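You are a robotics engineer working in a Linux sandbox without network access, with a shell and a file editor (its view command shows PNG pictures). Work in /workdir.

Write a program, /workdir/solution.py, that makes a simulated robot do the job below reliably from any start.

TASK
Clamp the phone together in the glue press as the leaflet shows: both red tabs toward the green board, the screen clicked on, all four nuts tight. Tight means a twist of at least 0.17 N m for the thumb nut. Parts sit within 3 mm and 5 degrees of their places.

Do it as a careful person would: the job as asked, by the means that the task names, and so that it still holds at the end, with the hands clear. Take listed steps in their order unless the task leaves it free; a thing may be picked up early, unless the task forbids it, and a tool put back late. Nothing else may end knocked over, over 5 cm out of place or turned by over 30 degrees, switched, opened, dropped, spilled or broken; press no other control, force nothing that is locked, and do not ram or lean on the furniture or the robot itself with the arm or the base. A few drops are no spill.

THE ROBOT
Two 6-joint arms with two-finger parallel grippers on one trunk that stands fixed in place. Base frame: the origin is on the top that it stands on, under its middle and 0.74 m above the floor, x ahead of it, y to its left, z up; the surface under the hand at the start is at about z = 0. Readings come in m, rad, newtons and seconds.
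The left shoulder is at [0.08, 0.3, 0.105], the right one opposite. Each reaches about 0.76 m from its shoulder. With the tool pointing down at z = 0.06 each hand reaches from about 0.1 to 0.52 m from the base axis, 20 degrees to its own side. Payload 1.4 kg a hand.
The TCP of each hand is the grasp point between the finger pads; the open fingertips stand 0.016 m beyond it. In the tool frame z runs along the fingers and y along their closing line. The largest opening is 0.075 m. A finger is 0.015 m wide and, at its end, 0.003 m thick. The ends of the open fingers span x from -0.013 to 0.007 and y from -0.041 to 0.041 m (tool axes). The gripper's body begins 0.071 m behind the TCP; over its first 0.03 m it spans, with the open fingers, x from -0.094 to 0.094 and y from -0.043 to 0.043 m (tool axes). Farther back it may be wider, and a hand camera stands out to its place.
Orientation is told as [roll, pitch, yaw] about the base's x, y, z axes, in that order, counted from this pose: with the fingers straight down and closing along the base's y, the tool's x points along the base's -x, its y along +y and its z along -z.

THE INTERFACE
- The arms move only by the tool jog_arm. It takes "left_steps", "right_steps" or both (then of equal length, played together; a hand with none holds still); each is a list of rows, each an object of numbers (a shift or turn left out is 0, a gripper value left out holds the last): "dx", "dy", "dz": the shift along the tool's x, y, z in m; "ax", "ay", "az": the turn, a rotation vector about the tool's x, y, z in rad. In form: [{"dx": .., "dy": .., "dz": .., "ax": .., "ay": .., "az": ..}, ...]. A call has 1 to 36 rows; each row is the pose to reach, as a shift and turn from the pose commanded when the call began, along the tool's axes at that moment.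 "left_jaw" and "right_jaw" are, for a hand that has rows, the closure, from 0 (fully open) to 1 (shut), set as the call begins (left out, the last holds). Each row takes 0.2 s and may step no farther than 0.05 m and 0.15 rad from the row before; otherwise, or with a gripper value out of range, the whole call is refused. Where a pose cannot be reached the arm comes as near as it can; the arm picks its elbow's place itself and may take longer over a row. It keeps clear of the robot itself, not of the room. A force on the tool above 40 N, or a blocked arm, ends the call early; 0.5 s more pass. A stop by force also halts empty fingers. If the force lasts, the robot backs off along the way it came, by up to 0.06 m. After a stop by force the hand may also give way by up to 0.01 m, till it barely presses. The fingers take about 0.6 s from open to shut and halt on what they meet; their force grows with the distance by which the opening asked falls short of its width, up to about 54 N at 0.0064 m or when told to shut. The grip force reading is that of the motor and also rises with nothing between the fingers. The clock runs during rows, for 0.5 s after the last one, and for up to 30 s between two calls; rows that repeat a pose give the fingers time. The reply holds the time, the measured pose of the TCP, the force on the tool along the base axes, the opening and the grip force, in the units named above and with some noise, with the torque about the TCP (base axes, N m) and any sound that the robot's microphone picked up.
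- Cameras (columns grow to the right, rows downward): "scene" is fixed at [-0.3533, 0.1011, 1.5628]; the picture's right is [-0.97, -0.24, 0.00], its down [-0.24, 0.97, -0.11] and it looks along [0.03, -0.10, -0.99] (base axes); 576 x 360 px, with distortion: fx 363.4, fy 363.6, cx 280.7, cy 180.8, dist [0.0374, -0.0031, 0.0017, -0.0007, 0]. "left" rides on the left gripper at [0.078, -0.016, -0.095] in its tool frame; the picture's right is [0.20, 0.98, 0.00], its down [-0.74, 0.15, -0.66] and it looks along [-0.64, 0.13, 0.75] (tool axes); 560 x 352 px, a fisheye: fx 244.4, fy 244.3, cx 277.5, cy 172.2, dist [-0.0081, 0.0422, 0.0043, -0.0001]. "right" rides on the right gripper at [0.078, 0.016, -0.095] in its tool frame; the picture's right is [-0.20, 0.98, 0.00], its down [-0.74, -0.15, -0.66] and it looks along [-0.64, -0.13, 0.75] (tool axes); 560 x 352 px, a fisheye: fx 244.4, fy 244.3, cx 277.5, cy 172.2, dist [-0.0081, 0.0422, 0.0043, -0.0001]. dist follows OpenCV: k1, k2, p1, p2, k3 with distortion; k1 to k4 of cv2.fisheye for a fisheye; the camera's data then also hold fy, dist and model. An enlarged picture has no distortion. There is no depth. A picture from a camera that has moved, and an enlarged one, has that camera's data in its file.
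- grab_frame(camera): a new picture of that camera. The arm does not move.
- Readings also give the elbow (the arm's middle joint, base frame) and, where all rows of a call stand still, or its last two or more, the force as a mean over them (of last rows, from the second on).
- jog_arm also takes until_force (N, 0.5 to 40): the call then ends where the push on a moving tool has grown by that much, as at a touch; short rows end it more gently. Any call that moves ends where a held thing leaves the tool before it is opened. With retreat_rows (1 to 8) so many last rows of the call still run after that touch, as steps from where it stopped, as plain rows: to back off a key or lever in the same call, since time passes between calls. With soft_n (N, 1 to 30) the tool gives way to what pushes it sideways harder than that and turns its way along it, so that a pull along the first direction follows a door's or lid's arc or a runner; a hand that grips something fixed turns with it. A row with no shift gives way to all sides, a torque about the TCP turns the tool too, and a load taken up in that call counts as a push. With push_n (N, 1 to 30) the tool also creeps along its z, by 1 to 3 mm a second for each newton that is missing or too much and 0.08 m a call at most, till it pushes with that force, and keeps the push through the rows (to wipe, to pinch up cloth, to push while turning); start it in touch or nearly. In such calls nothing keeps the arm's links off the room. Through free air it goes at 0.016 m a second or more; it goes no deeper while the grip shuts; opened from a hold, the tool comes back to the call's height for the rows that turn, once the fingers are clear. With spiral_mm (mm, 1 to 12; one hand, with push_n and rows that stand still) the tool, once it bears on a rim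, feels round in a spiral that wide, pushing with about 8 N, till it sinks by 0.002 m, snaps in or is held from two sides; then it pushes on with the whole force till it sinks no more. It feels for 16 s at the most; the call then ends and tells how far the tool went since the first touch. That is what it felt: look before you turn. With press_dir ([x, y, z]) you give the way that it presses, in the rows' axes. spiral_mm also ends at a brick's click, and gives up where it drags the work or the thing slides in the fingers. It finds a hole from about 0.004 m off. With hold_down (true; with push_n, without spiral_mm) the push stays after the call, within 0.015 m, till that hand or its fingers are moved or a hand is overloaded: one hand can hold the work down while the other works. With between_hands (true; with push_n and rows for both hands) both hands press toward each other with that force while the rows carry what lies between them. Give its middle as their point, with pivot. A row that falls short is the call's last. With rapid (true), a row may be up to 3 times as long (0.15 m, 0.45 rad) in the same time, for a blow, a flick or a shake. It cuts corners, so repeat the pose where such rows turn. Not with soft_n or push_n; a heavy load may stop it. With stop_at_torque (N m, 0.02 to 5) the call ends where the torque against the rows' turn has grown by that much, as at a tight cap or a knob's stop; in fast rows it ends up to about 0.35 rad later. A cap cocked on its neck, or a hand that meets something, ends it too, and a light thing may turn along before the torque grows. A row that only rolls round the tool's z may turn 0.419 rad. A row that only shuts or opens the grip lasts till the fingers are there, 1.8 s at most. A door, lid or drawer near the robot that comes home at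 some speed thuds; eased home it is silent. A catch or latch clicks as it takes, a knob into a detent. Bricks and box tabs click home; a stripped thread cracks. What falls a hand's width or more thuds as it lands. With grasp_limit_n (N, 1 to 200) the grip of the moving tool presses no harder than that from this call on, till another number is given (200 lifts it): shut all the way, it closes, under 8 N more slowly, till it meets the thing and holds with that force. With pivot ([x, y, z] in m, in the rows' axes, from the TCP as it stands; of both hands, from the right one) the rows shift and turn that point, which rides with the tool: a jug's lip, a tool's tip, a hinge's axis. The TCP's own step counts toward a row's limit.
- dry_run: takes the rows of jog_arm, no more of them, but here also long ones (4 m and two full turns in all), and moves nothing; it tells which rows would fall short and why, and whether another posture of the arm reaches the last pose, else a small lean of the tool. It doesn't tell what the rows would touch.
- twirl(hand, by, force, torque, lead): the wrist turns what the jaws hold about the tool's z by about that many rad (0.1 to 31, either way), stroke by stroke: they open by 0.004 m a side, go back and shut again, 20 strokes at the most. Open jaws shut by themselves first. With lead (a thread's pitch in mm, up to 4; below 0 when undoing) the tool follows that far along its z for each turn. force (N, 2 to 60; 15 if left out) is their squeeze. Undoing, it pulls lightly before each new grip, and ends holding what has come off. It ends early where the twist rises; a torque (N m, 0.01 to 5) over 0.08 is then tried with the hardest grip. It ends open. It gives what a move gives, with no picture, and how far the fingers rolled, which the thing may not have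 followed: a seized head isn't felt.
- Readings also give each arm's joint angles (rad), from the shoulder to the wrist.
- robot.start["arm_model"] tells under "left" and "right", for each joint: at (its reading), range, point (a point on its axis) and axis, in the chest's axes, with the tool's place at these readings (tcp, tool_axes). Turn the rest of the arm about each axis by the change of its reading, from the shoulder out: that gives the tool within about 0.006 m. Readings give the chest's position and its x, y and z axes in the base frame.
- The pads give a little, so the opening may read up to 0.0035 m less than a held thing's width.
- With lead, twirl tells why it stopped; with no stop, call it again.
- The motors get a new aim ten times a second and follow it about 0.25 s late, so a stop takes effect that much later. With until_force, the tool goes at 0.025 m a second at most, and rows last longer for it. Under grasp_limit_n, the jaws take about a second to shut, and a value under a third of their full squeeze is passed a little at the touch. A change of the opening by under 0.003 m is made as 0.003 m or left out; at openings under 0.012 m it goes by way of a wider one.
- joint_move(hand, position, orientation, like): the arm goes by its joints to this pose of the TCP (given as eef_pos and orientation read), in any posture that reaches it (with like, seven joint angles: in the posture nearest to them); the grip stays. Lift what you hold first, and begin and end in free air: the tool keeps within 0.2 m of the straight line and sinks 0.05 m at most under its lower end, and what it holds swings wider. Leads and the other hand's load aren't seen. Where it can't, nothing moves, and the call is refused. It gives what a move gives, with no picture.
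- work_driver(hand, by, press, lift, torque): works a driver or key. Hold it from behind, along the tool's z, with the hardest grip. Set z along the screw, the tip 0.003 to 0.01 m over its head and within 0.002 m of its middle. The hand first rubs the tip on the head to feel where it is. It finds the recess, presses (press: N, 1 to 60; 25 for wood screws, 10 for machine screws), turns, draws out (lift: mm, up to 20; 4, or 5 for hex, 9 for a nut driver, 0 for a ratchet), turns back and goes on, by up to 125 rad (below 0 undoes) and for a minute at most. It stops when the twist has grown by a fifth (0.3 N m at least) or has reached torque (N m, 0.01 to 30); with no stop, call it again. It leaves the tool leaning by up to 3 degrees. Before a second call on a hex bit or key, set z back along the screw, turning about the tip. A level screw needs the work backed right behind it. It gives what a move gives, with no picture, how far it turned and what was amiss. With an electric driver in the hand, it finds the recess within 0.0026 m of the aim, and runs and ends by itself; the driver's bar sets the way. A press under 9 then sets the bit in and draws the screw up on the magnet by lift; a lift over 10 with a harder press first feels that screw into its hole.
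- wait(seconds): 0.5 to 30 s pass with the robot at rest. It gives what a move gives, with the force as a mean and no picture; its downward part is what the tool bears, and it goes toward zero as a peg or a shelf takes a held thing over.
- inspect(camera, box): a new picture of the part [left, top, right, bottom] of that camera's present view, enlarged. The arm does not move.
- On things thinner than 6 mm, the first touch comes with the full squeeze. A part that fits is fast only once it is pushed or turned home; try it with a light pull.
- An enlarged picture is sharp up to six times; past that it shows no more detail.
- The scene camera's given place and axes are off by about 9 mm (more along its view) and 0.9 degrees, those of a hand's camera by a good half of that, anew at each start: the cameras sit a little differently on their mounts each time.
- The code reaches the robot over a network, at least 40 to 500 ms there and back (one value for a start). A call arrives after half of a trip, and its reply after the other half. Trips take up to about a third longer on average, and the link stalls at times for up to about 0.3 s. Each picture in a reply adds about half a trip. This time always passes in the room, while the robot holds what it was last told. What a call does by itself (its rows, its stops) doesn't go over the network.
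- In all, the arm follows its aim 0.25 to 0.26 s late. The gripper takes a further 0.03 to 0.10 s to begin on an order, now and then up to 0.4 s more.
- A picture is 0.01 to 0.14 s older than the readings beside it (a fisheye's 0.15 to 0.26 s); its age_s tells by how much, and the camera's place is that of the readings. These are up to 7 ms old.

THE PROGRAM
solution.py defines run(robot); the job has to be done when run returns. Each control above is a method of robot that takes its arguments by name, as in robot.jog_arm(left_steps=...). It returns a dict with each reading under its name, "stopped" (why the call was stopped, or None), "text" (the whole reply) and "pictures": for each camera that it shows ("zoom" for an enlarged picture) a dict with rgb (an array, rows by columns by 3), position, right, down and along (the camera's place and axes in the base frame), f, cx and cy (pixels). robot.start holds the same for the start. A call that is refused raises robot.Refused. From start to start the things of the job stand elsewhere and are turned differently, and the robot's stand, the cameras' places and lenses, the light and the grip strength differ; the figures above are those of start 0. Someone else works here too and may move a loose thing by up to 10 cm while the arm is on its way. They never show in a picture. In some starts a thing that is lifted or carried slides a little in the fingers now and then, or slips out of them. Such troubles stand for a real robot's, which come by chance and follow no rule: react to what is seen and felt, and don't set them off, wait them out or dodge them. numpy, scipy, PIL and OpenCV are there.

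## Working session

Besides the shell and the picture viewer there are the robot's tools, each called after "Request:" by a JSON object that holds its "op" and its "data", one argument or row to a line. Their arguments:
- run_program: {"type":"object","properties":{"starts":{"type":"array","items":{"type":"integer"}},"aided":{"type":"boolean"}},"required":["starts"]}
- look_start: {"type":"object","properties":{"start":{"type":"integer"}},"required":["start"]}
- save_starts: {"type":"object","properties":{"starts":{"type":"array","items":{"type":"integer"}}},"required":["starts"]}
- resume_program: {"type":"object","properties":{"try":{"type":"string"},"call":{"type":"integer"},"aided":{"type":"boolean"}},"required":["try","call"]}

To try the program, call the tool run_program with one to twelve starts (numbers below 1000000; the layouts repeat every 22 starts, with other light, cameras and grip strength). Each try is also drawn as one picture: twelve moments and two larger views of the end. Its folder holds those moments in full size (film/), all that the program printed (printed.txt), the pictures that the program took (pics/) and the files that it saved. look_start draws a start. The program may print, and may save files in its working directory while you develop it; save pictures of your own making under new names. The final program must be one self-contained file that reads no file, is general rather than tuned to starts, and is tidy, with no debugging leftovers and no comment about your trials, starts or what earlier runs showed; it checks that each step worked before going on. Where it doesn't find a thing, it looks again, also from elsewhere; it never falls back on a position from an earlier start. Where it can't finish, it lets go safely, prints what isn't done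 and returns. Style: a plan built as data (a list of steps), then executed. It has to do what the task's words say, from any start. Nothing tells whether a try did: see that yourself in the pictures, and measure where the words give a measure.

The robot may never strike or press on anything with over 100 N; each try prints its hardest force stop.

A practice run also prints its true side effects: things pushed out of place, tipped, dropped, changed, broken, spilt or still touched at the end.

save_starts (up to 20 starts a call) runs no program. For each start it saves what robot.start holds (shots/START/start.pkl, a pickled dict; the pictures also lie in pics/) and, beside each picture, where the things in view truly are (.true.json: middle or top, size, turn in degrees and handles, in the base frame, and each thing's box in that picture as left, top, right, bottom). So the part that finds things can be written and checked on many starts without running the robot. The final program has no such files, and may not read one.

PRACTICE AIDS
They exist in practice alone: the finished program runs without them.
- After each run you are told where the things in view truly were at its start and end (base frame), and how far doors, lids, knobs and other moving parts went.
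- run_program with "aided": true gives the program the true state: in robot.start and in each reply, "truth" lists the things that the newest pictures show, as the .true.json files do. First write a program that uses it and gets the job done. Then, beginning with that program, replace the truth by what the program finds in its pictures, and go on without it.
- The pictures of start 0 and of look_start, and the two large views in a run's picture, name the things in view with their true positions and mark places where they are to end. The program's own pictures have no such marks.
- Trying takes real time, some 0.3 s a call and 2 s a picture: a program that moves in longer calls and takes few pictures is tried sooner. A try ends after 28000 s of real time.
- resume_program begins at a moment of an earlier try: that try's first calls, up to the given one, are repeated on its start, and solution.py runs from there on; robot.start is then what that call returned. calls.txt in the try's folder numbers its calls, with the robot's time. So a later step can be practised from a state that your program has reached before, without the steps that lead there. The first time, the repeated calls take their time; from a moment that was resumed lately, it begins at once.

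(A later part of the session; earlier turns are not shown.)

```bash
cd /workdir; cat dev/p5_bench.py
```

```text
# ---------------------------------------------------------------- the bench: what lies where

CRUISE, CELL = 0.082, 0.003
TRUNK = Model([prism(circle(84, -30, sides=12), 0, 600, "black"), prism(circle(110, -30, sides=12), 0, 30, "black"),
               *(prism(circle(90, 60, y, sides=12), 0, 130, "black") for y in (300, -300)),
               *(prism(rectangle(72, 200, 60, y), 0, 20, "black") for y in (300, -300))], 8.0)
MAST = np.array([[-0.03, 0, 0], [-0.03, 0, 0.6]])
# Balls around the gripper's body, its camera and its fingers, that the robot keeps off itself.
HAND_BALLS = np.array([[-44, -30, -80, 60], [-44, 30, -80, 60], [78, 0, -95, 26], [0, -25, 0, 30], [0, 25, 0, 30]]) * MM
WALL = Model([prism(rectangle(3000, 200, y=200), 0, 900, "grey", "none")])


class Thing:
    """A part and its pose, with the merit of the picture that gave it. Once in its place, it is done."""

    def __init__(self, kind, pose, merit=0.0):
        self.kind, self.pose, self.merit, self.done = kind, pose, merit, False
        self.trusted = False

    def clearance(self, model, pose):
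        return clearance(model, pose, self.kind.model, self.pose)

    def covers(self, point, margin):
        """Whether the point lies over or under its patch of colour."""
        point, patch = carry(inverse(self.pose), point)[:2], self.kind.patch[:, :2]
        return np.all((point > patch.min(0) - margin) & (point < patch.max(0) + margin))

    def rivals(self, other):
        """Whether the two claim the same patch of colour, or the same room."""
        for first, second in ((self, other), (other, self)):
            if first.kind.colours[0] == second.kind.colours[0] and first.covers(carry(second.pose, second.kind.spot), 0.006):
                return True
        return self.kind is other.kind and self.clearance(other.kind.model, other.pose) < -3 * MM


class Bench:
    """Both arms, and what is known about the things on the table."""

    def __init__(self, robot):
        self.robot, self.sounds = robot, []
        self.arms = [Arm(robot, hand, self.sounds) for hand in HANDS]
        self.press, self.leaflet, self.things, self.missing, self.prints = None, None, [], [], {}
        self.cells = table_grid(CELL)
        self.bare, self.watched = np.zeros(len(self.cells), bool), np.zeros(len(self.cells), bool)

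    def scene(self, *left_out):
        """All that is known to be on the table or in a hand, as (model, pose) pairs."""
        for arm in self.arms:
            if arm.load:
                arm.load.pose = arm.tool() @ arm.grip
        return [(thing.kind.model, thing.pose) for thing in (self.press, self.leaflet, *self.things)
                if thing not in left_out]

    def loose(self, kind=None):
        held = [arm.load for arm in self.arms]
        return [thing for thing in self.things if not thing.done and thing not in held and kind in (None, thing.kind)]

    # Getting about

    def room(self, arm, joints):
        return min(self.outer_room(arm, joints), self.inner_room(arm, joints))

    def outer_room(self, arm, joints):
        """How far the hand and its load keep from the tall things."""
        tall = [(TRUNK, np.eye(4)), (LEAFLET.model, self.leaflet.pose), (WALL, self.leaflet.pose)]
        tall += self.other(arm).body()[:1] if self.other(arm).parked else []
        return min(clearance(*part, *thing) for part in arm.body(joints) for thing in tall)

    def inner_room(self, arm, joints):
        """About how far the arm is from where the robot would halt it, to keep it off itself."""
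        other, (tool, points, _) = self.other(arm), arm.skeleton(joints)
        balls = np.vstack([points[3:], carry(tool, HAND_BALLS[:, :3])])
        radii = np.r_[[0.075] * 3, HAND_BALLS[:, 3]]
        gaps = [off_line(balls, *MAST) - radii - 0.043, off_line(np.linspace(points[2], points[3], 8), *MAST) - 0.075]
        for foot, shoulder, elbow in (points[:3], other.skeleton(other.joints if other.parked else other.rest(0.5))[1][:3]):
            gaps += [off_line(balls, foot * [1, 1, 0], foot) - radii - 0.058, off_line(balls, shoulder, elbow) - radii - 0.05]
        return np.min(gaps)

    def other(self, arm):
        return self.arms[arm is self.arms[0]]

    def aloft(self, arm, joints, height=CRUISE):
        """The joint angles that lift the hand straight up until all of it is at that height."""
        for _ in range(3):
            lack = height - min(carry(pose, model.corners)[:, 2].min() for model, pose in arm.body(joints))
            if lack < MM:
                break
            joints = arm.nearest(raised(arm.tool(joints), lack), joints)
        return joints

    def route(self, arm, goal):
        """Joint angles that lead up, across and down to the goal, clear of the tall things."""
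        first, last = self.aloft(arm, arm.joints), self.aloft(arm, goal)
        wanted = min(0.02, self.room(arm, first) - 2 * MM, self.room(arm, last) - 2 * MM)

        def moved(joints, radius):
            tool = arm.tool(joints)
            outward = np.r_[tool[:2, 3] - arm.points[0, :2], 0]
            return arm.nearest(frame(unit(outward) * radius - outward) @ tool, joints)

        best = None
        for vias in ([], *([moved(first, radius), moved(last, radius)] for radius in (0.32, 0.24, 0.19))):
            corners = [first, *vias, last]
            across = [self.aloft(arm, joints) for a, b in zip(corners, corners[1:]) for joints in between(arm, a, b)]
            room = min(self.room(arm, joints) for joints in across)
            if best is None or room > best[0]:
                best = room, across
            if room >= wanted:
                break
        if norm(gap(arm.tool(goal), arm.tool()) * [1, 1, 0, 0.05, 0.05, 0.05]) < 0.008:
            return between(arm, arm.joints, goal, 0.02)
        return straight(arm, arm.joints, first) + best[1] + straight(arm, last, goal)

    def travel(self, arm, goal, **options):
        """Takes the hand to these joint angles, with the other arm out of the way."""
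        self.park(self.other(arm))
        self.drive(arm, goal, **options)

    def drive(self, arm, goal, **options):
        arm.parked = False
        if options and self.aloft(arm, arm.joints) is not arm.joints:
            self.drive(arm, self.aloft(arm, arm.joints, CRUISE + 4 * MM))
        for _ in range(2):
            if not arm.trace([arm.joints] + self.route(arm, goal), **options):
                arm.rise(0.02)
                break
            if norm(gap(arm.tool(goal), arm.tool()) * LEVER) < 0.012:
                return
            arm.relax()
        raise Trouble(f"the {arm.hand} arm did not get through")

    def allows(self, arm, tool):
        """Whether the robot would let the arm come to this pose of the tool, and to those right around it."""
        goal = arm.nearest(tool)
        if self.inner_room(arm, goal) > 0.025:
            return True
        self.park(self.other(arm))
        path = self.route(arm, goal)
        around = [arm.nearest(flat(1.5 * MM * x, 1.5 * MM * y) @ tool, goal) for x, y in SIGNS]
        return arm.would_follow(path[::-(len(path) // 30 + 1)][::-1] + around)

    def park(self, arm):
        """Draws the arm in and swings it outward as far as there is room."""
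        if not arm.parked:
            poses = [arm.rest(swing) for swing in np.linspace(-0.4, 1, 8)]
            free = list(itertools.takewhile(lambda joints: self.room(arm, joints) > 0.025, poses))
            self.drive(arm, (free or poses[:1])[-1], **arm.jaw(WIDEST))
            arm.parked = True

    def viewpoints(self, arm, point, distances=(0.24,), margin=0.03):
        """Joint angles from which the hand's camera sees the point, clear of the fingers."""
        camera = inverse(arm.fingers)
        sight = camera[:3, :3] @ [0, -np.sin(0.3), np.cos(0.3)]
        for distance, turn, lean, roll in itertools.product(distances, (0, 0.7, -0.7, 1.4, -1.4), (0.1, 0.35, 0.6),
                                                            (0, 0.3, -0.3)):
            axes = (rotation((0, 0, arm.azimuth(point))) @ rotation((roll, -lean, 0)) @ rotation((0, 0, turn)) @ DOWN)
            pose = frame(point - axes @ (camera[:3, 3] + distance * sight), axes)
            joints = arm.solve(pose) if (axes @ sight)[2] < -0.6 else None
            if joints is not None and self.aloft(arm, joints) is joints and self.room(arm, joints) > margin:
                yield joints

    # Getting to know the press and the arms

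    def find_press(self):
        """Finds the press in the scene camera. Till the leaflet is measured, the hands shun the space behind it."""
        picture = self.robot.start["pictures"]["scene"]
        camera, balance = camera_pose(picture), colour_balance(picture)
        whole = View(picture, camera, balance)
        fits = detect(whole, PRESS, (), 0)
        for y in (0.0, 0.2, -0.2):
            if not fits:
                pixels = whole.project(np.array([[x, y + side, 0] for x in (0.05, 0.5) for side in (0.2, -0.2)]))
                box = np.clip(np.r_[pixels.min(0), pixels.max(0)], 0, np.tile(whole.size, 2))
                picture = self.robot.inspect(camera="scene", box=[int(edge) for edge in box])["pictures"]["zoom"]
                fits = detect(View(picture, camera, balance), PRESS, (), 0)
        if not fits:
            raise Trouble("the press is not to be seen")
        pose, yaw = fits[0].pose, yaw_of(fits[0].pose)
        self.press = Thing(PRESS, flat(*pose[:2, 3], 0, yaw if np.sin(yaw) < 0 else yaw + np.pi))
        self.leaflet = Thing(LEAFLET, self.press.pose @ flat(y=0.34))

    def sight_press(self, arm, views):
        """Fits the press in a hand's pictures from one place, and learns from it. Returns its pose as they show it."""
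        spread, scene = [2 * MM] * 3 + [0.012] * 3, self.scene(self.press)
        fit = max((fit_pose(views, PRESS.model, self.press.pose, spread, scene, (reach, reach // 2, 5, 3, 2))
                   for reach in (8, 22)), key=lambda fit: fit.weight)
        say('  press', round(fit.support, 2), fit.count, mm(gap(fit.pose, self.press.pose)), 'f', round(views[0].f))
        if fit.support < 0.6 or fit.count < 60:
            return None
        relative = inverse(views[0].pose) @ fit.pose
        arm.learn(fit.pose, fit.information, self.press.pose)
        for view in views:
            view.pose = arm.camera()
        return arm.camera() @ relative

    def spot_press(self, view):
        """Fits the press in a picture from a hand whose place is only roughly known. None if it doesn't show."""
        fits = []
        for shift in sorted(itertools.product(0.025 * np.arange(-2, 3), repeat=2), key=norm):
            fits.append(fit_pose([view], PRESS.model, flat(*shift) @ self.press.pose, [0.02] * 3 + [0.06] * 3, (),
                                 (30, 20, 14, 9, 5, 3, 2)))
            if fits[-1].support > 0.8 and fits[-1].count > 200:
                break
        best = max(fits, key=lambda fit: fit.count * fit.support)
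        return best if best.support > 0.72 and best.count > 200 else None

    def calibrate(self, arm):
        """Looks at the press from several sides, to learn the arm's errors and where its fingers are."""
        views, visited = [], []
        for _ in range(10):
            choices = list(self.viewpoints(arm, self.press.pose[:3, 3], (0.22, 0.28), 0.04 if arm.sightings else 0.07))
            if not visited:
                goal = min(choices, key=lambda joints: norm(joints - arm.joints))
            else:
                goal = max(choices, key=lambda joints: norm((np.array(visited) - joints) * [1, 2, 2, 2, 2, 0.6]).min()
                           - 0.1 * np.abs(joints - arm.joints).max())
            self.travel(arm, goal)
            visited.append(goal)
            view = arm.look()
            views.append((arm.joints, view))
            fit = self.spot_press(view)
            if fit:
                say('  press', round(fit.support, 2), fit.count, mm(gap(fit.pose, self.press.pose)))
                arm.learn(fit.pose, fit.information, self.press.pose)
            if min(len(arm.sightings), len(views)) >= 7:
                break
        else:
            raise Trouble(f"the {arm.hand} camera does not find the press")
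        arm.find_fingers([view for _, view in views])
        arm.first_views = views
        self.find_leaflet()
        say(arm.hand, 'errors', arm.errors.round(3), 'fingers', mm(gap(arm.true_mount @ arm.fingers, np.eye(4))), 'res', np.std([mm(gap(self.press.pose, arm.camera(q) @ r)) for q, r, w in arm.sightings], 0).round(2))

    def first_views(self):
        """The pictures that the arms have learned from, placed by all that they have learned."""
        for arm in self.arms:
            arm.relearn(self.press.pose)
            for joints, view in arm.first_views:
                view.pose, view.riders = arm.camera(joints), [(hand_model(round(WIDEST / MM)), arm.fingers)]
        return [view for arm in self.arms for _, view in arm.first_views]

    def anchor(self):
        """Moves the press and the leaflet to where the two shoulders put them."""
        left, right = (carry(arm.base, arm.points[0])[:2] for arm in self.arms)
        seen = flat(*(left + right) / 2, 0, np.arctan2(*(left - right)[::-1]) - np.pi / 2)
        for thing in (self.press, self.leaflet):
            thing.pose = flat(self.arms[0].points[0, 0]) @ inverse(seen) @ thing.pose
        say('anchor', mm(gap(self.press.pose, np.eye(4))))

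    def find_leaflet(self):
        views, spread = self.first_views(), [0.04, 0.04, 0.002, 0.003, 0.003, 0.06]
        fits = [fit_pose(views, LEAFLET.model, self.leaflet.pose @ flat(x, y), spread, (), (24, 14, 8, 4, 2))
                for x in (-0.08, -0.04, 0, 0.04, 0.08) for y in (-0.05, -0.025, 0, 0.025)]
        best = max(fits, key=lambda fit: fit.count)
        say('leaflet', best.count, round(best.support, 2), mm(gap(inverse(self.press.pose) @ best.pose, np.eye(4))))
        if best.support > 0.45:
            self.leaflet.pose = best.pose

    # Finding the parts

    def notice(self, *views):
        """Brings the loose things, and the map of bare table, up to date with these whole pictures."""
        loose = self.loose()
        settled = [thing for thing in self.things if thing not in loose]
        claims, sure = [], list(settled)
        for thing in loose:
            plain = [view for view in views if plainly_shows(view, thing.kind, thing.pose, self.scene(thing))]
            fits = filter(None, [refit(view, thing.kind, thing.pose, self.scene(thing), 4 * MM, 0.05) for view in plain])
            best = max(fits, key=lambda fit: fit.merit, default=None)
            if best and (best.merit > 0.5 * thing.merit or not alike(thing.kind, best.pose, thing.pose, 0.008, 0.15)):
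                thing.pose, thing.merit = best.pose, best.merit
            if best or not plain:
                claims.append(thing)
            if best and best.support > 0.85 and best.merit > 25:
                thing.trusted = True
                sure.append(thing)
        for view in views:
            for kind in STOCK:
                if sum(thing.kind is kind for thing in sure) < STOCK[kind]:
                    fits = detect(view, kind, self.scene(*loose), skip=functools.partial(self.explained, sure, kind))
                    claims += [Thing(kind, fit.pose, fit.merit) for fit in fits]
        self.things = settled
        for claim in sorted(claims, key=lambda thing: -thing.merit * (1.3 if thing in loose else 1)):
            if (sum(thing.kind is claim.kind for thing in self.things) < STOCK[claim.kind]
                    and (claim in loose or claim.merit > 8) and not any(map(claim.rivals, self.things))):
                self.things.append(claim)
        for thing in loose:
            if thing not in self.things:
                self.miss(thing)
        for thing in self.loose():
            if thing not in loose:
                self.missing = without([lost for lost in self.missing if lost.kind is thing.kind][:1], self.missing)
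        for view in views:
            self.map_table(view)
        say('things', *('\n     %-14s %s merit %.0f%s' % (t.kind.name, mm(gap(t.pose, np.eye(4))).round(), t.merit, '' if t in loose else ' NEW') for t in self.loose() if t not in loose), 'GONE', [t.kind.name for t in loose if t not in self.things])

    def sharpen(self, view, thing, fit):
        """Refines a close fit of the thing by its print, if that is known."""
        if fit and thing.kind in self.prints:
            self.prints[thing.kind].sharpen(view, fit, self.scene(thing))
        return fit

    def learn_print(self, view, thing, fit):
        """Learns the battery's print from a close fit of it, unless it is known about as well."""
        if thing.kind is BATTERY:
            new = Print(view, BATTERY.model, fit, self.scene(thing))
            old = self.prints.setdefault(BATTERY, new)
            if (new.sound, new.merit) > (old.sound, 1.5 * old.merit):
                self.prints[BATTERY] = new

    def knows_well(self, kind):
        return kind not in self.prints or self.prints[kind].sound

    def miss(self, thing):
        """Notes that a thing is no longer where it was."""
        self.things = without([thing], self.things)
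        if thing.trusted:
            self.missing.append(thing)
            self.watched[norm(self.cells - thing.pose[:3, 3]) < 0.2] = False

    def explained(self, sure, kind, point):
        """Whether the kind's colour at this point belongs to the leaflet's print or to one of the sure things."""
        x, y, _ = carry(inverse(self.leaflet.pose), point)
        return (y > LEAFLET.model.low[1] + 0.005 and (abs(x) < 0.25 or y > 0.05)
                or any(thing.kind.colours[0] == kind.colours[0] and thing.covers(point, 0.012) for thing in sure))

    def map_table(self, view):
        pixels = view.project(self.cells)
        index = np.flatnonzero(view.shows(pixels) & (unit(view.pose[:3, 3] - self.cells)[:, 2] > 0.6))
        for part in np.array_split(index, len(index) // 20000 + 1) if len(index) else ():
            bare = sample(view.shade("table"), pixels[None, part])[0] > 0.5
            self.bare[part[bare]] = self.watched[part[bare]] = True

    def search(self, origin, found, looks):
        """Looks over the table until found() is true: at the least watched places, and near the origin, first."""
        spots = [np.array([x, y, 0]) for x in (0.03, 0.17, 0.31, 0.45) for y in np.linspace(-0.45, 0.45, 7)]
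        spots = [origin * [1, 1, 0]] + [spot for spot in spots if TRUNK.distance(spot[None] + 0.01)[0] > 0.02]
        near = [norm(self.cells - spot) < 0.1 for spot in spots]
        for _ in range(looks):
            if found():
                return
            lack = np.array([1 - self.watched[cells].sum() / max(cells.sum(), 1) for cells in near])
            if lack.max() < 0.1:
                self.watched[:] = False
            best = np.argmax(lack - 0.8 * norm(spots - spots[0]) - (lack < 0.1))
            self.watched |= near[best]
            self.look_at(spots[best])

    def find(self, kind):
        """Looks for what has gone missing, and for a loose thing of this kind if none is known."""
        for thing in list(self.missing):
            self.search(thing.pose[:3, 3], lambda: thing not in self.missing, 4)
        self.missing = []
        self.search(self.press.pose[:3, 3], lambda: self.loose(kind), 14)
        if not self.loose(kind):
            raise Trouble(f"no {kind.name} is to be seen")

    def look_at(self, point):
        """Takes a whole picture of the table around the point, from as straight above as may be."""
        for arm in sorted(self.arms, key=lambda arm: norm(point - arm.points[0]) + 0.1 * arm.parked):
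            choices = list(self.viewpoints(arm, point))
            if choices:
                self.travel(arm, min(choices, key=lambda joints: norm(arm.camera(joints)[:2, 3] - point[:2])
                                     + 0.03 * norm(joints - arm.joints) + 0.04 * random.random()), **arm.jaw(WIDEST))
                return self.notice(arm.look())


def without(some, things):
    return [thing for thing in things if thing not in some]


def between(arm, start, end, stride=0.04):
    """Joint angles on the direct way from start to end, a row apart; without the start."""
    step = gap(arm.tool(end), arm.tool(start))
    turn = max(np.abs(end - start).max(), norm(step[3:]))
    count = int(max(norm(step[:3]) / stride, abs(end - start)[0] / 0.11, turn / 0.13)) + 1
    return [start + (end - start) * (k + 1) / count for k in range(count)]


def straight(arm, start, end):
    """Joint angles that keep the tool on the straight line from start to end; without the start."""
    if start is end:
        return []
    origin, step, path = arm.tool(start), gap(arm.tool(end), arm.tool(start)), between(arm, start, end, 0.02)
    return [arm.nearest(nudged(origin, step * (k + 1) / len(path)), joints) for k, joints in enumerate(path)]
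```

```bash
cd /workdir; cat dev/p6_grasp.py
```

```text
# ---------------------------------------------------------------- choosing a grasp

RELEASE = 6 * MM
NEAR, SNUG = 6 * MM, 1.2 * MM


@functools.lru_cache(maxsize=None)
def holds(kind):
    """Ways to hold a kind of thing, cheapest first: (cost, the tool's pose in the thing's frame, the grip).

    The grip is the thing's pose in the tool's frame once the fingers have squared it up.
    """
    count = 16 if kind.round_grip else 4 if kind.length < WIDEST - RELEASE else 2
    spins = np.arange(count) * 2 * np.pi / count
    slides = (0,) if kind.round_grip else (0, 0.006, -0.006, 0.013, -0.013)
    rolls = (0, 0.14, -0.14) if kind.width < 0.025 else (0,)
    found = []
    for spin, slide, pitch, roll in itertools.product(spins, slides, np.radians([0, 9, -9, 18, -18, 28, -28, 38, -38]), rolls):
        def tool(lean):
            axes = rotation((0, 0, spin)) @ rotation((lean, 0, 0)) @ rotation((0, pitch, 0)) @ DOWN
            height = kind.tips + 5 * MM * abs(np.sin(pitch)) + (kind.width / 2 + NEAR) * abs(np.sin(lean))
            return frame(carry(flat(yaw=spin), (slide, 0, height)) - TIP * MM * axes[:, 2], axes)

        span = kind.span(tool(0))
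        if clearance(hand_model(round(span / MM) + 10), tool(roll), kind.model, np.eye(4)) > SNUG:
            cost = 2.5 * abs(pitch) + 50 * abs(slide) + 9 * abs(roll) + 1.5 * (span > kind.width)
            found.append((cost, tool(roll), inverse(tool(0))))
    return sorted(found, key=lambda hold: hold[0])


class Stance:
    """How one arm comes down to a pose of its tool: at what cost, and which loose things hinder it."""

    def __init__(self, cost, hindrances, opening):
        self.cost, self.hindrances, self.opening = cost, hindrances, opening


class Grasp:
    """One way to take a thing and bring it to a goal."""

    def __init__(self, arm, thing, hold, grip, goal, take, put, cost):
        self.arm, self.thing, self.hold, self.grip, self.goal = arm, thing, hold, grip, goal
        self.opening, self.hindrances = take.opening, take.hindrances + put.hindrances
        self.cost = cost + take.cost + put.cost


class Planner:
    """Finds grasps that are within reach and keep the hand clear of everything else."""

    def __init__(self, bench):
        self.bench, self.failures, self.barred, self.known, self.loyalty = bench, [], [], {}, 0.4

    def stance(self, arm, tool, thing, openings):
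        """The best Stance for this pose of the tool with one of these openings, or None."""
        key = arm, thing, (tool.round(4) + 0.0).tobytes(), *openings
            self.known[key] = self.find_stance(arm, tool, thing, openings)
        if self.known[key] and any(other is arm and norm(gap(tool, pose) * LEVER) < 2.5 * MM for other, pose in self.barred):
            return None

    def vetted(self, grasp):
        """Whether the robot allows both ends of the grasp. An end that it doesn't allow is barred from then on."""
        for tool in (grasp.thing.pose @ grasp.hold, grasp.goal @ inverse(grasp.grip)):
            if not self.bench.allows(grasp.arm, tool):
                say('  barred', grasp.arm.hand, mm(gap(tool, frame(axes=DOWN))).round(), round(self.bench.inner_room(grasp.arm, grasp.arm.nearest(tool)) / MM))
                self.barred.append((grasp.arm, tool))
                return False
        return True

    def find_stance(self, arm, tool, thing, openings, rise=0.035):
        bench = self.bench
        joints = arm.solve(tool) if norm(tool[:2, 3] - arm.points[0, :2]) < 0.62 else None
        above = None if joints is None else arm.solve(raised(tool, rise), joints)
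        if above is None:
            return None
        spare = min(arm.spare(joints), arm.spare(above))
        outer, inner = np.min([(bench.outer_room(arm, q), bench.inner_room(arm, q))
                               for q in (joints, above, bench.aloft(arm, above))], axis=0)
        if spare < 0.03 or outer < 5 * MM or inner < -0.015:
            return None
        others = [other for other in (bench.press, *bench.things)
                  if other is not thing and norm(other.pose[:3, 3] - tool[:3, 3]) < other.kind.model.radius + 0.16]
        options = []
        for order, opening in enumerate(openings):
            hand = hand_model(round(opening / MM))
            gaps = [min(other.clearance(hand, raised(tool, lift)) for lift in (2.5 * MM, 0.012)) for other in others]
            close = [other for other, size in zip(others, gaps) if size < SNUG]
            if all(other in bench.loose() for other in close):
                cost = (0.4 * order + 10 * len(close) + 300 * max(0, NEAR - min(gaps, default=1)) + 4 * self.clutter(tool, opening)
                        + 8 * max(0, 0.15 - spare) + 100 * max(0, 0.025 - min(outer, inner)))
                options.append(Stance(cost, close, opening))
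        return min(options, key=lambda option: option.cost, default=None)

    def clutter(self, tool, opening):
        """The share of the ground under low fingertips that has not been seen bare."""
        if carry(tool, (0, 0, TIP * MM))[2] > 0.009:
            return 0.0
        tips = carry(tool, [(0, side * (opening / 2 + 2 * MM), TIP * MM) for side in (1, -1)])
        under = [norm(self.bench.cells[:, :2] - tip[:2]) < 6 * MM for tip in tips]
        return max(1 - self.bench.bare[cells].mean() if cells.any() else 0 for cells in under)

    def taking(self, arm, thing, pose, hold):
        openings = [min(WIDEST, thing.kind.span(hold) + spare) for spare in (0.014, 0.007)]
        return self.stance(arm, pose @ hold, thing, openings)

    def putting(self, arm, thing, goal, grip):
        return self.stance(arm, goal @ inverse(grip), thing, [thing.kind.span(grip) + RELEASE])

    def handicap(self, arm, thing, hold):
        """What it costs to change arms, and to repeat a grasp that has failed."""
        repeats = sum(kind is thing.kind and hand is arm and norm(gap(thing.pose @ hold, tool) * LEVER) < 0.01
                      for kind, hand, tool in self.failures)
        return self.loyalty * arm.parked + 1.5 * repeats

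    def direct(self, thing, goals, suits=lambda arm, goal, grip: True):
        """The cheapest Grasp that brings the thing to one of the goals, or None."""
        best = None
        for (cost, hold, grip), arm in itertools.product(holds(thing.kind), self.bench.arms):
            cost += self.handicap(arm, thing, hold)
            if best and cost >= best.cost or not any(suits(arm, goal, grip) for goal in goals):
                continue
            take = self.taking(arm, thing, thing.pose, hold)
            for goal in goals if take and not (best and cost + take.cost >= best.cost) else ():
                put = suits(arm, goal, grip) and self.putting(arm, thing, goal, grip)
                if put and (best is None or cost + take.cost + put.cost < best.cost):
                    best = Grasp(arm, thing, hold, grip, goal, take, put, cost)
                if put and put.cost < 0.01:
                    break
        return best

    def free_spots(self, thing):
        """Level poses for the thing on bare table, clear of all else, the nearest to the press first."""
        bench, model = self.bench, thing.kind.model
        covered = bench.cells[~bench.bare]
        covered = covered[model.distance(carry(inverse(thing.pose), covered + (0, 0, thing.pose[2, 3] + MM))) > 0.004]
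        middle = (bench.press.pose[:3, 3] + (0.26, 0, 0)) / 2
        for point in sorted(table_grid(0.03), key=lambda point: norm(point - middle)):
            nearby = covered[norm(covered - point) < model.radius + 0.015]
            for yaw in np.arange(8 if thing.kind.symmetry else 1) * np.pi / 4 if point[0] > 0.08 else ():
                pose = flat(*point, yaw)
                inside = model.distance(carry(inverse(pose), nearby + (0, 0, MM))) < 0.01 if len(nearby) else []
                if np.sum(inside) < 4 and all(clearance(model, pose, *other) > 0.014 for other in bench.scene(thing)):
                    yield pose

    def relay(self, thing, goals=(), suits=lambda arm, goal, grip: True):
        """A Grasp that sets the thing down on a free spot, from where it can be brought to one of the goals."""
        best, count = None, 0
        for spot in itertools.islice(self.free_spots(thing), 120):
            first = self.direct(thing, self.turns(thing.kind, spot))
            start, thing.pose = thing.pose, spot
            second = first and goals and self.direct(thing, goals, suits)
            thing.pose = start
            if first and (second or not goals):
                cost, count = first.cost + (second.cost if goals else 0), count + 1
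                if best is None or cost < best[0]:
                    best = cost, first
                if cost < 2 + 0.5 * count:
                    break

    def resting_place(self, arm):
        """A free spot on which the arm can set down what it holds."""
        self.known = {}
        for spot in itertools.islice(self.free_spots(arm.load), 200):
            for pose in self.turns(arm.load.kind, spot):
                put = self.putting(arm, arm.load, pose, arm.grip)
                if put and put.cost < 2:
                    return pose
        raise Trouble(f"there is no room to set the {arm.load.kind.name} down")

    @staticmethod
    def turns(kind, pose):
        """The poses in which the thing would sit the same."""
        count = kind.symmetry or 16
        return [pose @ flat(yaw=2 * np.pi * k / count) for k in range(count)]
```

```bash
cd /workdir; sed -n 1,310p dev/p7_work.py
```

```text
# ---------------------------------------------------------------- taking and putting

SLACK = 2.2 * MM
PITCH, TURN_STEP, AROUND_NUT = 1.0 * MM, 0.135, 0.038
# The twists that the nuts are given first and last, in N m. Each nut loses some of it as the others are turned.
FIRM, TIGHT = 0.17, 0.31


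class Seat:
    """A part's place in the press (mm, degrees).

    It first meets its guides at gate above that place, and is let go at drop above it. A seat
    that is on another part follows that part. A shallow one has guides so low that the part is
    always felt in. Where the guides don't ensure a good fit, strict tells how far the part may
    lie aside, too high and turned before it is laid anew.
    """

    def __init__(self, kind, x, y, z, yaw, gate, drop=0.0, on=None, shallow=False, strict=None):
        self.kind, self.pose = kind, flat(x * MM, y * MM, z * MM, np.radians(yaw))
        self.gate, self.drop, self.on, self.shallow, self.strict = gate * MM, drop * MM, on, shallow, strict
        self.thing, self.tries, self.sweeps = None, 0, {}

    def reopen(self):
        self.thing.done, self.thing = False, None


class Worker:
    """Carries out the steps of the plan."""

    def __init__(self, robot):
        self.robot, self.bench = robot, Bench(robot)
        self.planner = Planner(self.bench)

    def get_ready(self):
        bench = self.bench
        if bench.press is None:
            bench.find_press()
        for arm in sorted(bench.arms, key=lambda arm: arm.side * bench.press.pose[1, 3]):
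            if not arm.first_views:
                bench.calibrate(arm)
        bench.anchor()
        bench.notice(*bench.first_views())

    def recover(self):
        """After a trouble: sets down what is held, or notes where it was lost, and lifts the empty hands."""
        bench = self.bench
        for arm in bench.arms:
            if arm.parked or bench.press is None:
                continue
            arm.relax()
            if arm.load and arm.holds():
                self.set_aside(arm, self.planner.resting_place(arm))
            elif arm.load:
                thing, arm.load = arm.load, None
                thing.pose = arm.tool() @ arm.grip
                bench.miss(thing)
            elif arm.opening > 2 * MM:
                arm.shift_jaws(arm.opening + RELEASE)
            bench.drive(arm, bench.aloft(arm, arm.joints), **arm.jaw(WIDEST))
            if all(each.first_views for each in bench.arms):
                bench.notice(arm.look())

    def withdraw(self):
        for arm in self.bench.arms:
            self.bench.park(arm)

    def place_of(self, seat):
        """The seat's pose in the frame of the press."""
        if seat.on is None:
            return seat.pose
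        below = inverse(self.bench.press.pose) @ seat.on.thing.pose
        return flat(*below[:2, 3], 0, yaw_of(below)) @ seat.pose

    def choose(self, seat):
        """The next grasp that serves the seat, and whether it leads straight there."""
        bench, planner = self.bench, self.planner
        bench.find(seat.kind)
        planner.known = {}
        goal = raised(bench.press.pose @ self.place_of(seat), seat.drop)
        goals = planner.turns(seat.kind, goal)
        suits = self.can_turn(seat) if seat.kind is NUT else lambda arm, goal, grip: seat.kind.span(grip) == seat.kind.width
        for _ in range(60):
            grasp, direct = self.next_grasp(seat, goal, goals, suits)
            if planner.vetted(grasp):
                return grasp, direct
        raise Trouble(f"the {seat.kind.name} lies too near to the robot")

    def next_grasp(self, seat, goal, goals, suits):
        """The best grasp of a thing for the seat, or else the one that clears the way for it."""
        bench, planner = self.bench, self.planner
        grasps = [grasp for thing in bench.loose(seat.kind) for grasp in [planner.direct(thing, goals, suits)] if grasp]
        grasp = min(grasps, key=lambda grasp: grasp.cost + 10 * len(self.lying_on(grasp.thing)), default=None)
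        direct = grasp is not None
        for thing in bench.loose(seat.kind):
            grasp = grasp or planner.relay(thing, goals, suits)
        for _ in range(3):
            if grasp is None:
                break
            hindrances = self.lying_on(grasp.thing) + grasp.hindrances
            if direct:
                hindrances += [thing for thing in bench.loose() if thing is not grasp.thing
                               and min(thing.clearance(seat.kind.model, raised(goal, lift)) for lift in (0, 0.01)) < 3 * MM]
            if not hindrances:
                return grasp, direct
            grasp, direct = planner.relay(hindrances[0]), False
        raise Trouble(f"there is no way to take the {seat.kind.name}")

    def lying_on(self, thing):
        """The loose things that would be lifted along with it."""
        model, top = thing.kind.model, carry(thing.pose, thing.kind.model.middle)[2]
        return [other for other in self.bench.loose() if carry(other.pose, other.kind.model.middle)[2] > top
                and other is not thing and min(other.clearance(model, raised(thing.pose, lift * MM)) for lift in (2, 4, 7)) < -0.5 * MM]

    def fetch(self, seat):
        """Ends with a thing for the seat in one hand, and returns the grasp. Clears the way as needed."""
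        bench, self.planner.loyalty = self.bench, 0.4
        grasp, direct = self.choose(seat)
        for number in range(10):
            arm = grasp.arm
            say('plan', arm.hand, grasp.thing.kind.name, 'direct' if direct else 'relay to %s' % mm(gap(grasp.goal, np.eye(4))), 'cost %.2f' % grasp.cost, 'hold', mm(gap(grasp.hold, frame(axes=DOWN))), 'open', grasp.opening)
            above = bench.aloft(arm, arm.solve(grasp.thing.pose @ grasp.hold))
            bench.travel(arm, above, **arm.jaw(WIDEST))
            view = arm.look()
            bench.notice(view)
            self.planner.loyalty += 0.8
            grasp, direct = self.choose(seat)
            if grasp.arm is arm and plainly_shows(view, grasp.thing.kind, grasp.thing.pose, bench.scene(grasp.thing)):
                self.take(grasp)
                if direct and (bench.knows_well(seat.kind) or seat.tries or number > 3):
                    return grasp
                self.set_aside(arm, self.planner.resting_place(arm) if direct else grasp.goal)
                self.planner.loyalty = 0.4
                grasp, direct = self.choose(seat)
        raise Trouble(f"the {seat.kind.name} could not be fetched")

    def take(self, grasp):
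        """Looks closely at the thing from just above, comes down on it, and grips it."""
        bench, arm, thing, kind = self.bench, grasp.arm, grasp.thing, grasp.thing.kind
        self.planner.failures.append((kind, arm, thing.pose @ grasp.hold))
        lift = kind.model.high[2] - kind.tips + 0.009

        def aim(height):
            return arm.nearest(thing.pose @ raised(grasp.hold, height), arm.joints)

        bench.travel(arm, arm.nearest(thing.pose @ raised(grasp.hold, lift)), **arm.jaw(grasp.opening))
        view = arm.look(carry(thing.pose, kind.model.corners * 1.1 + np.sign(kind.model.corners) * 3 * MM))
        fit = fit_resting(view, kind, thing.pose, bench.scene(thing))
        if fit:
            bench.learn_print(view, thing, fit)
        if not bench.sharpen(view, thing, fit) or fit.support < 0.55:
            thing.merit = 0.0
            raise Trouble(f"the {kind.name} is not where it was")
        say('  close', round(fit.support, 2), fit.count, mm(gap(fit.pose, thing.pose)), 'at', mm(gap(fit.pose, np.eye(4))), 'f', round(view.f))
        thing.pose, thing.trusted = fit.pose, True
        arm.glide(aim(lift - 4 * MM))
        miss = arm.reach(aim(0), 4 * MM)
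        say('  down', mm(miss), arm.reply[arm.hand + '_contact_force'])
        if miss[2] < -3 * MM or norm(miss[:2]) > 5 * MM:
            raise Trouble(f"the fingers did not get down beside the {kind.name}")
        arm.shift_jaws(0, grasp_limit_n=kind.squeeze)
        arm.load, arm.grip = thing, squared(inverse(arm.tool()) @ thing.pose, grasp.grip)
        arm.first_grip = arm.grip
        say('  grip', arm.opening, arm.reply[arm.hand + '_finger_force'], mm(gap(arm.grip, grasp.grip)))
        if not arm.holds():
            arm.load = None
            raise Trouble(f"the fingers have missed the {kind.name}")
        arm.rise(0.012)
        self.planner.failures.pop()

    def sight_load(self, arm, view):
        """Fits the held thing in a picture from its hand. The farther it seems to have slid, the clearer it has to show."""
        thing, tool = arm.load, arm.tool()
        turn, fits = np.kron(np.eye(2), tool[:3, :3]), []
        for size in (1, 4, 10):
            spread = np.array([1.2 * MM * size, 0.5 * MM, 1.2 * MM * size, 0.012, 0.03 * size, 0.012])
            fits.append(fit_closely([view], thing.kind.model, tool @ arm.first_grip, turn @ np.diag(spread ** 2) @ turn.T,
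                                    self.bench.scene(thing), 3 * MM * size ** 0.7))
        ranked = sorted(fits, key=lambda fit: 4 * fits.index(fit) - fit.weight)
        for fit in ranked if thing.kind in self.bench.prints else ranked[:1]:
            slide = gap(inverse(tool) @ self.bench.sharpen(view, thing, fit).pose, arm.first_grip)
            say('  load', fits.index(fit), round(fit.support, 2), fit.count, mm(slide))
            if fit.support > np.interp(norm(slide * LEVER), [2 * MM, 8 * MM], [0.6, 0.82]) and fit.count >= 25:
                arm.grip = inverse(tool) @ fit.pose
                return
        raise Trouble(f"the {thing.kind.name} does not sit in the fingers as it should")

    def let_go(self, arm):
        thing, arm.load = arm.load, None
        thing.pose = arm.tool() @ arm.grip
        arm.shift_jaws(thing.kind.span(arm.grip) + RELEASE)
        arm.rise(thing.kind.model.high[2] - thing.kind.tips + 0.006)
        return thing

    def set_aside(self, arm, spot):
        tool = spot @ inverse(arm.grip)
        self.bench.travel(arm, arm.nearest(raised(tool, 0.012)))
        arm.reach(arm.nearest(raised(tool, max(0.5 * MM, MM - arm.load.kind.tips)), arm.joints))
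        self.let_go(arm).pose = spot

    def survey_press(self, arm, around):
        """An enlarged picture around these points, and the pose in which this hand now sees the press."""
        whole, view = arm.look(), arm.look(around)
        press = self.bench.sight_press(arm, [view, whole])
        if press is None:
            raise Trouble("the press does not show where it should")
        return view, press

    def insert(self, grasp, seat):
        """Brings the held thing over its seat, lines it up by sight, and lowers it in. Returns where the seat is."""
        bench, arm = self.bench, grasp.arm
        place = inverse(bench.press.pose) @ raised(grasp.goal, -seat.drop)
        hover, press = seat.gate + 0.008, bench.press.pose

        def aim(height):
            goal = press @ raised(place, height)
            return arm.nearest(goal @ inverse(arm.grip), None if height == hover else arm.joints)

        def height_now():
            return (inverse(press @ place) @ arm.tool() @ arm.grip)[2, 3]

        def sighted_miss(height):
            nonlocal press
            view, press = self.survey_press(arm, np.vstack([carry(arm.tool() @ arm.grip, seat.kind.model.corners),
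                                                            carry(press, press_marks(place))]))
            self.sight_load(arm, view)
            say('  off', mm(gap(arm.tool(aim(height)), arm.tool())))
            return gap(arm.tool(aim(height)), arm.tool()) * LEVER

        for _ in range(5):
            bench.travel(arm, aim(hover))
            miss = sighted_miss(hover)
            if arm.solve(press @ place @ inverse(arm.grip), arm.joints) is None:
                break
            if norm(miss) > 5 * MM:
                continue
            for _ in range(3):
                arm.settle(aim(seat.gate + 4 * MM))
                say('  settled', mm(gap(arm.tool() @ arm.grip, press @ raised(place, seat.gate + 4 * MM))))
                if not seat.strict or norm(np.delete(sighted_miss(seat.gate + 4 * MM), 2)) < 1.2 * MM:
                    break
            for height in sorted({max(seat.gate - 4 * MM, seat.drop), seat.drop}, reverse=True):
                arm.reach(aim(height), 2 * MM)
                say('  lowered', round(height / MM, 1), mm(gap(arm.tool() @ arm.grip, press @ raised(place, height))), arm.reply[arm.hand + '_contact_force'])
                if height_now() > height + SLACK or seat.shallow:
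                    arm.feel_round(aim(max(height - 1.5 * MM, height_now() - 4 * MM)))
                    say('  felt', mm(gap(arm.tool() @ arm.grip, press @ raised(place, height))), arm.reply[arm.hand + '_contact_force'])
                    arm.reach(aim(height), 2 * MM)
                if height_now() > height + SLACK:
                    break
            else:
                return press @ place
        raise Trouble(f"the {seat.kind.name} does not go into its place")

    def offset(self, seat, thing):
        """The nearest pose that the seat allows the thing, and the thing's gap from it."""
        place = min(self.planner.turns(seat.kind, self.bench.press.pose @ self.place_of(seat)),
                    key=lambda pose: norm(gap(pose, thing.pose)))
        return place, gap(thing.pose, place)

    def seated(self, seat, thing, view, press, limits=(2.4, 3.2, 3.5)):
        """Whether the view, which shows the press in that pose, shows the thing in its seat.

        limits are how far it may lie aside, too high (mm) and turned (degrees).
        """
        shift = press @ inverse(self.bench.press.pose)
        fit = fit_resting(view, seat.kind, shift @ self.offset(seat, thing)[0], self.bench.scene(thing), 2 * MM)
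        if not self.bench.sharpen(view, thing, fit) or fit.support < 0.6:
            thing.merit = 0.0
            return False
        thing.pose = inverse(shift) @ fit.pose
        miss = self.offset(seat, thing)[1]
        say('  seat', seat.kind.name, round(fit.support, 2), fit.count, mm(miss))
        return miss[2] > -4 * MM and np.all(np.less([norm(miss[:2]) / MM, miss[2] / MM, np.degrees(norm(miss[3:]))], limits))

    def overviews(self, arm, point):
        """Yields enlarged pictures of the press, and its pose in them: from above the hand, then from elsewhere."""
        bench = self.bench
        places = [bench.aloft(arm, arm.joints)] if norm(arm.tool()[:2, 3] - point[:2]) < 0.05 else []
        for joints in itertools.chain(places, itertools.islice(bench.viewpoints(arm, point, (0.2, 0.24, 0.28)), 0, 7, 6)):
            bench.travel(arm, joints, **arm.jaw(WIDEST))
            with contextlib.suppress(Trouble):
                yield self.survey_press(arm, carry(bench.press.pose, PRESS.model.corners * [0.9, 0.9, 1]))

    def confirm(self, arm, seat, thing):
        """Looks whether the thing sits in its seat. If so, it is done."""
        overviews = self.overviews(arm, thing.pose[:3, 3])
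        if seat.strict and seat.tries < 4:
            verdicts = (self.seated(seat, thing, *overview, seat.strict) for overview in itertools.islice(overviews, 1))
        else:
            verdicts = (self.seated(seat, thing, *overview) for overview in overviews)
        if any(verdicts):
            thing.done, seat.thing = True, thing
        return thing.done

    def nearer_arm(self):
        return min(self.bench.arms, key=lambda arm: norm(self.bench.press.pose[:3, 3] - arm.points[0]) + 0.15 * arm.parked)

    def fallen_in(self, seat):
        """A loose thing that already lies in the seat, if there is one."""
        self.bench.find(seat.kind)
        return next((thing for thing in self.bench.loose(seat.kind)
                     if norm(self.offset(seat, thing)[1] * [1, 1, 0.5, 0.05, 0.05, 0.05]) < 4 * MM), None)

    def fit_part(self, seat):
        thing = None if seat.strict and seat.tries else self.fallen_in(seat)
        if not (thing and self.confirm(self.nearer_arm(), seat, thing)):
            grasp = self.fetch(seat)
            self.insert(grasp, seat)
            seat.tries += 1
            if not self.confirm(grasp.arm, seat, self.let_go(grasp.arm)):
```

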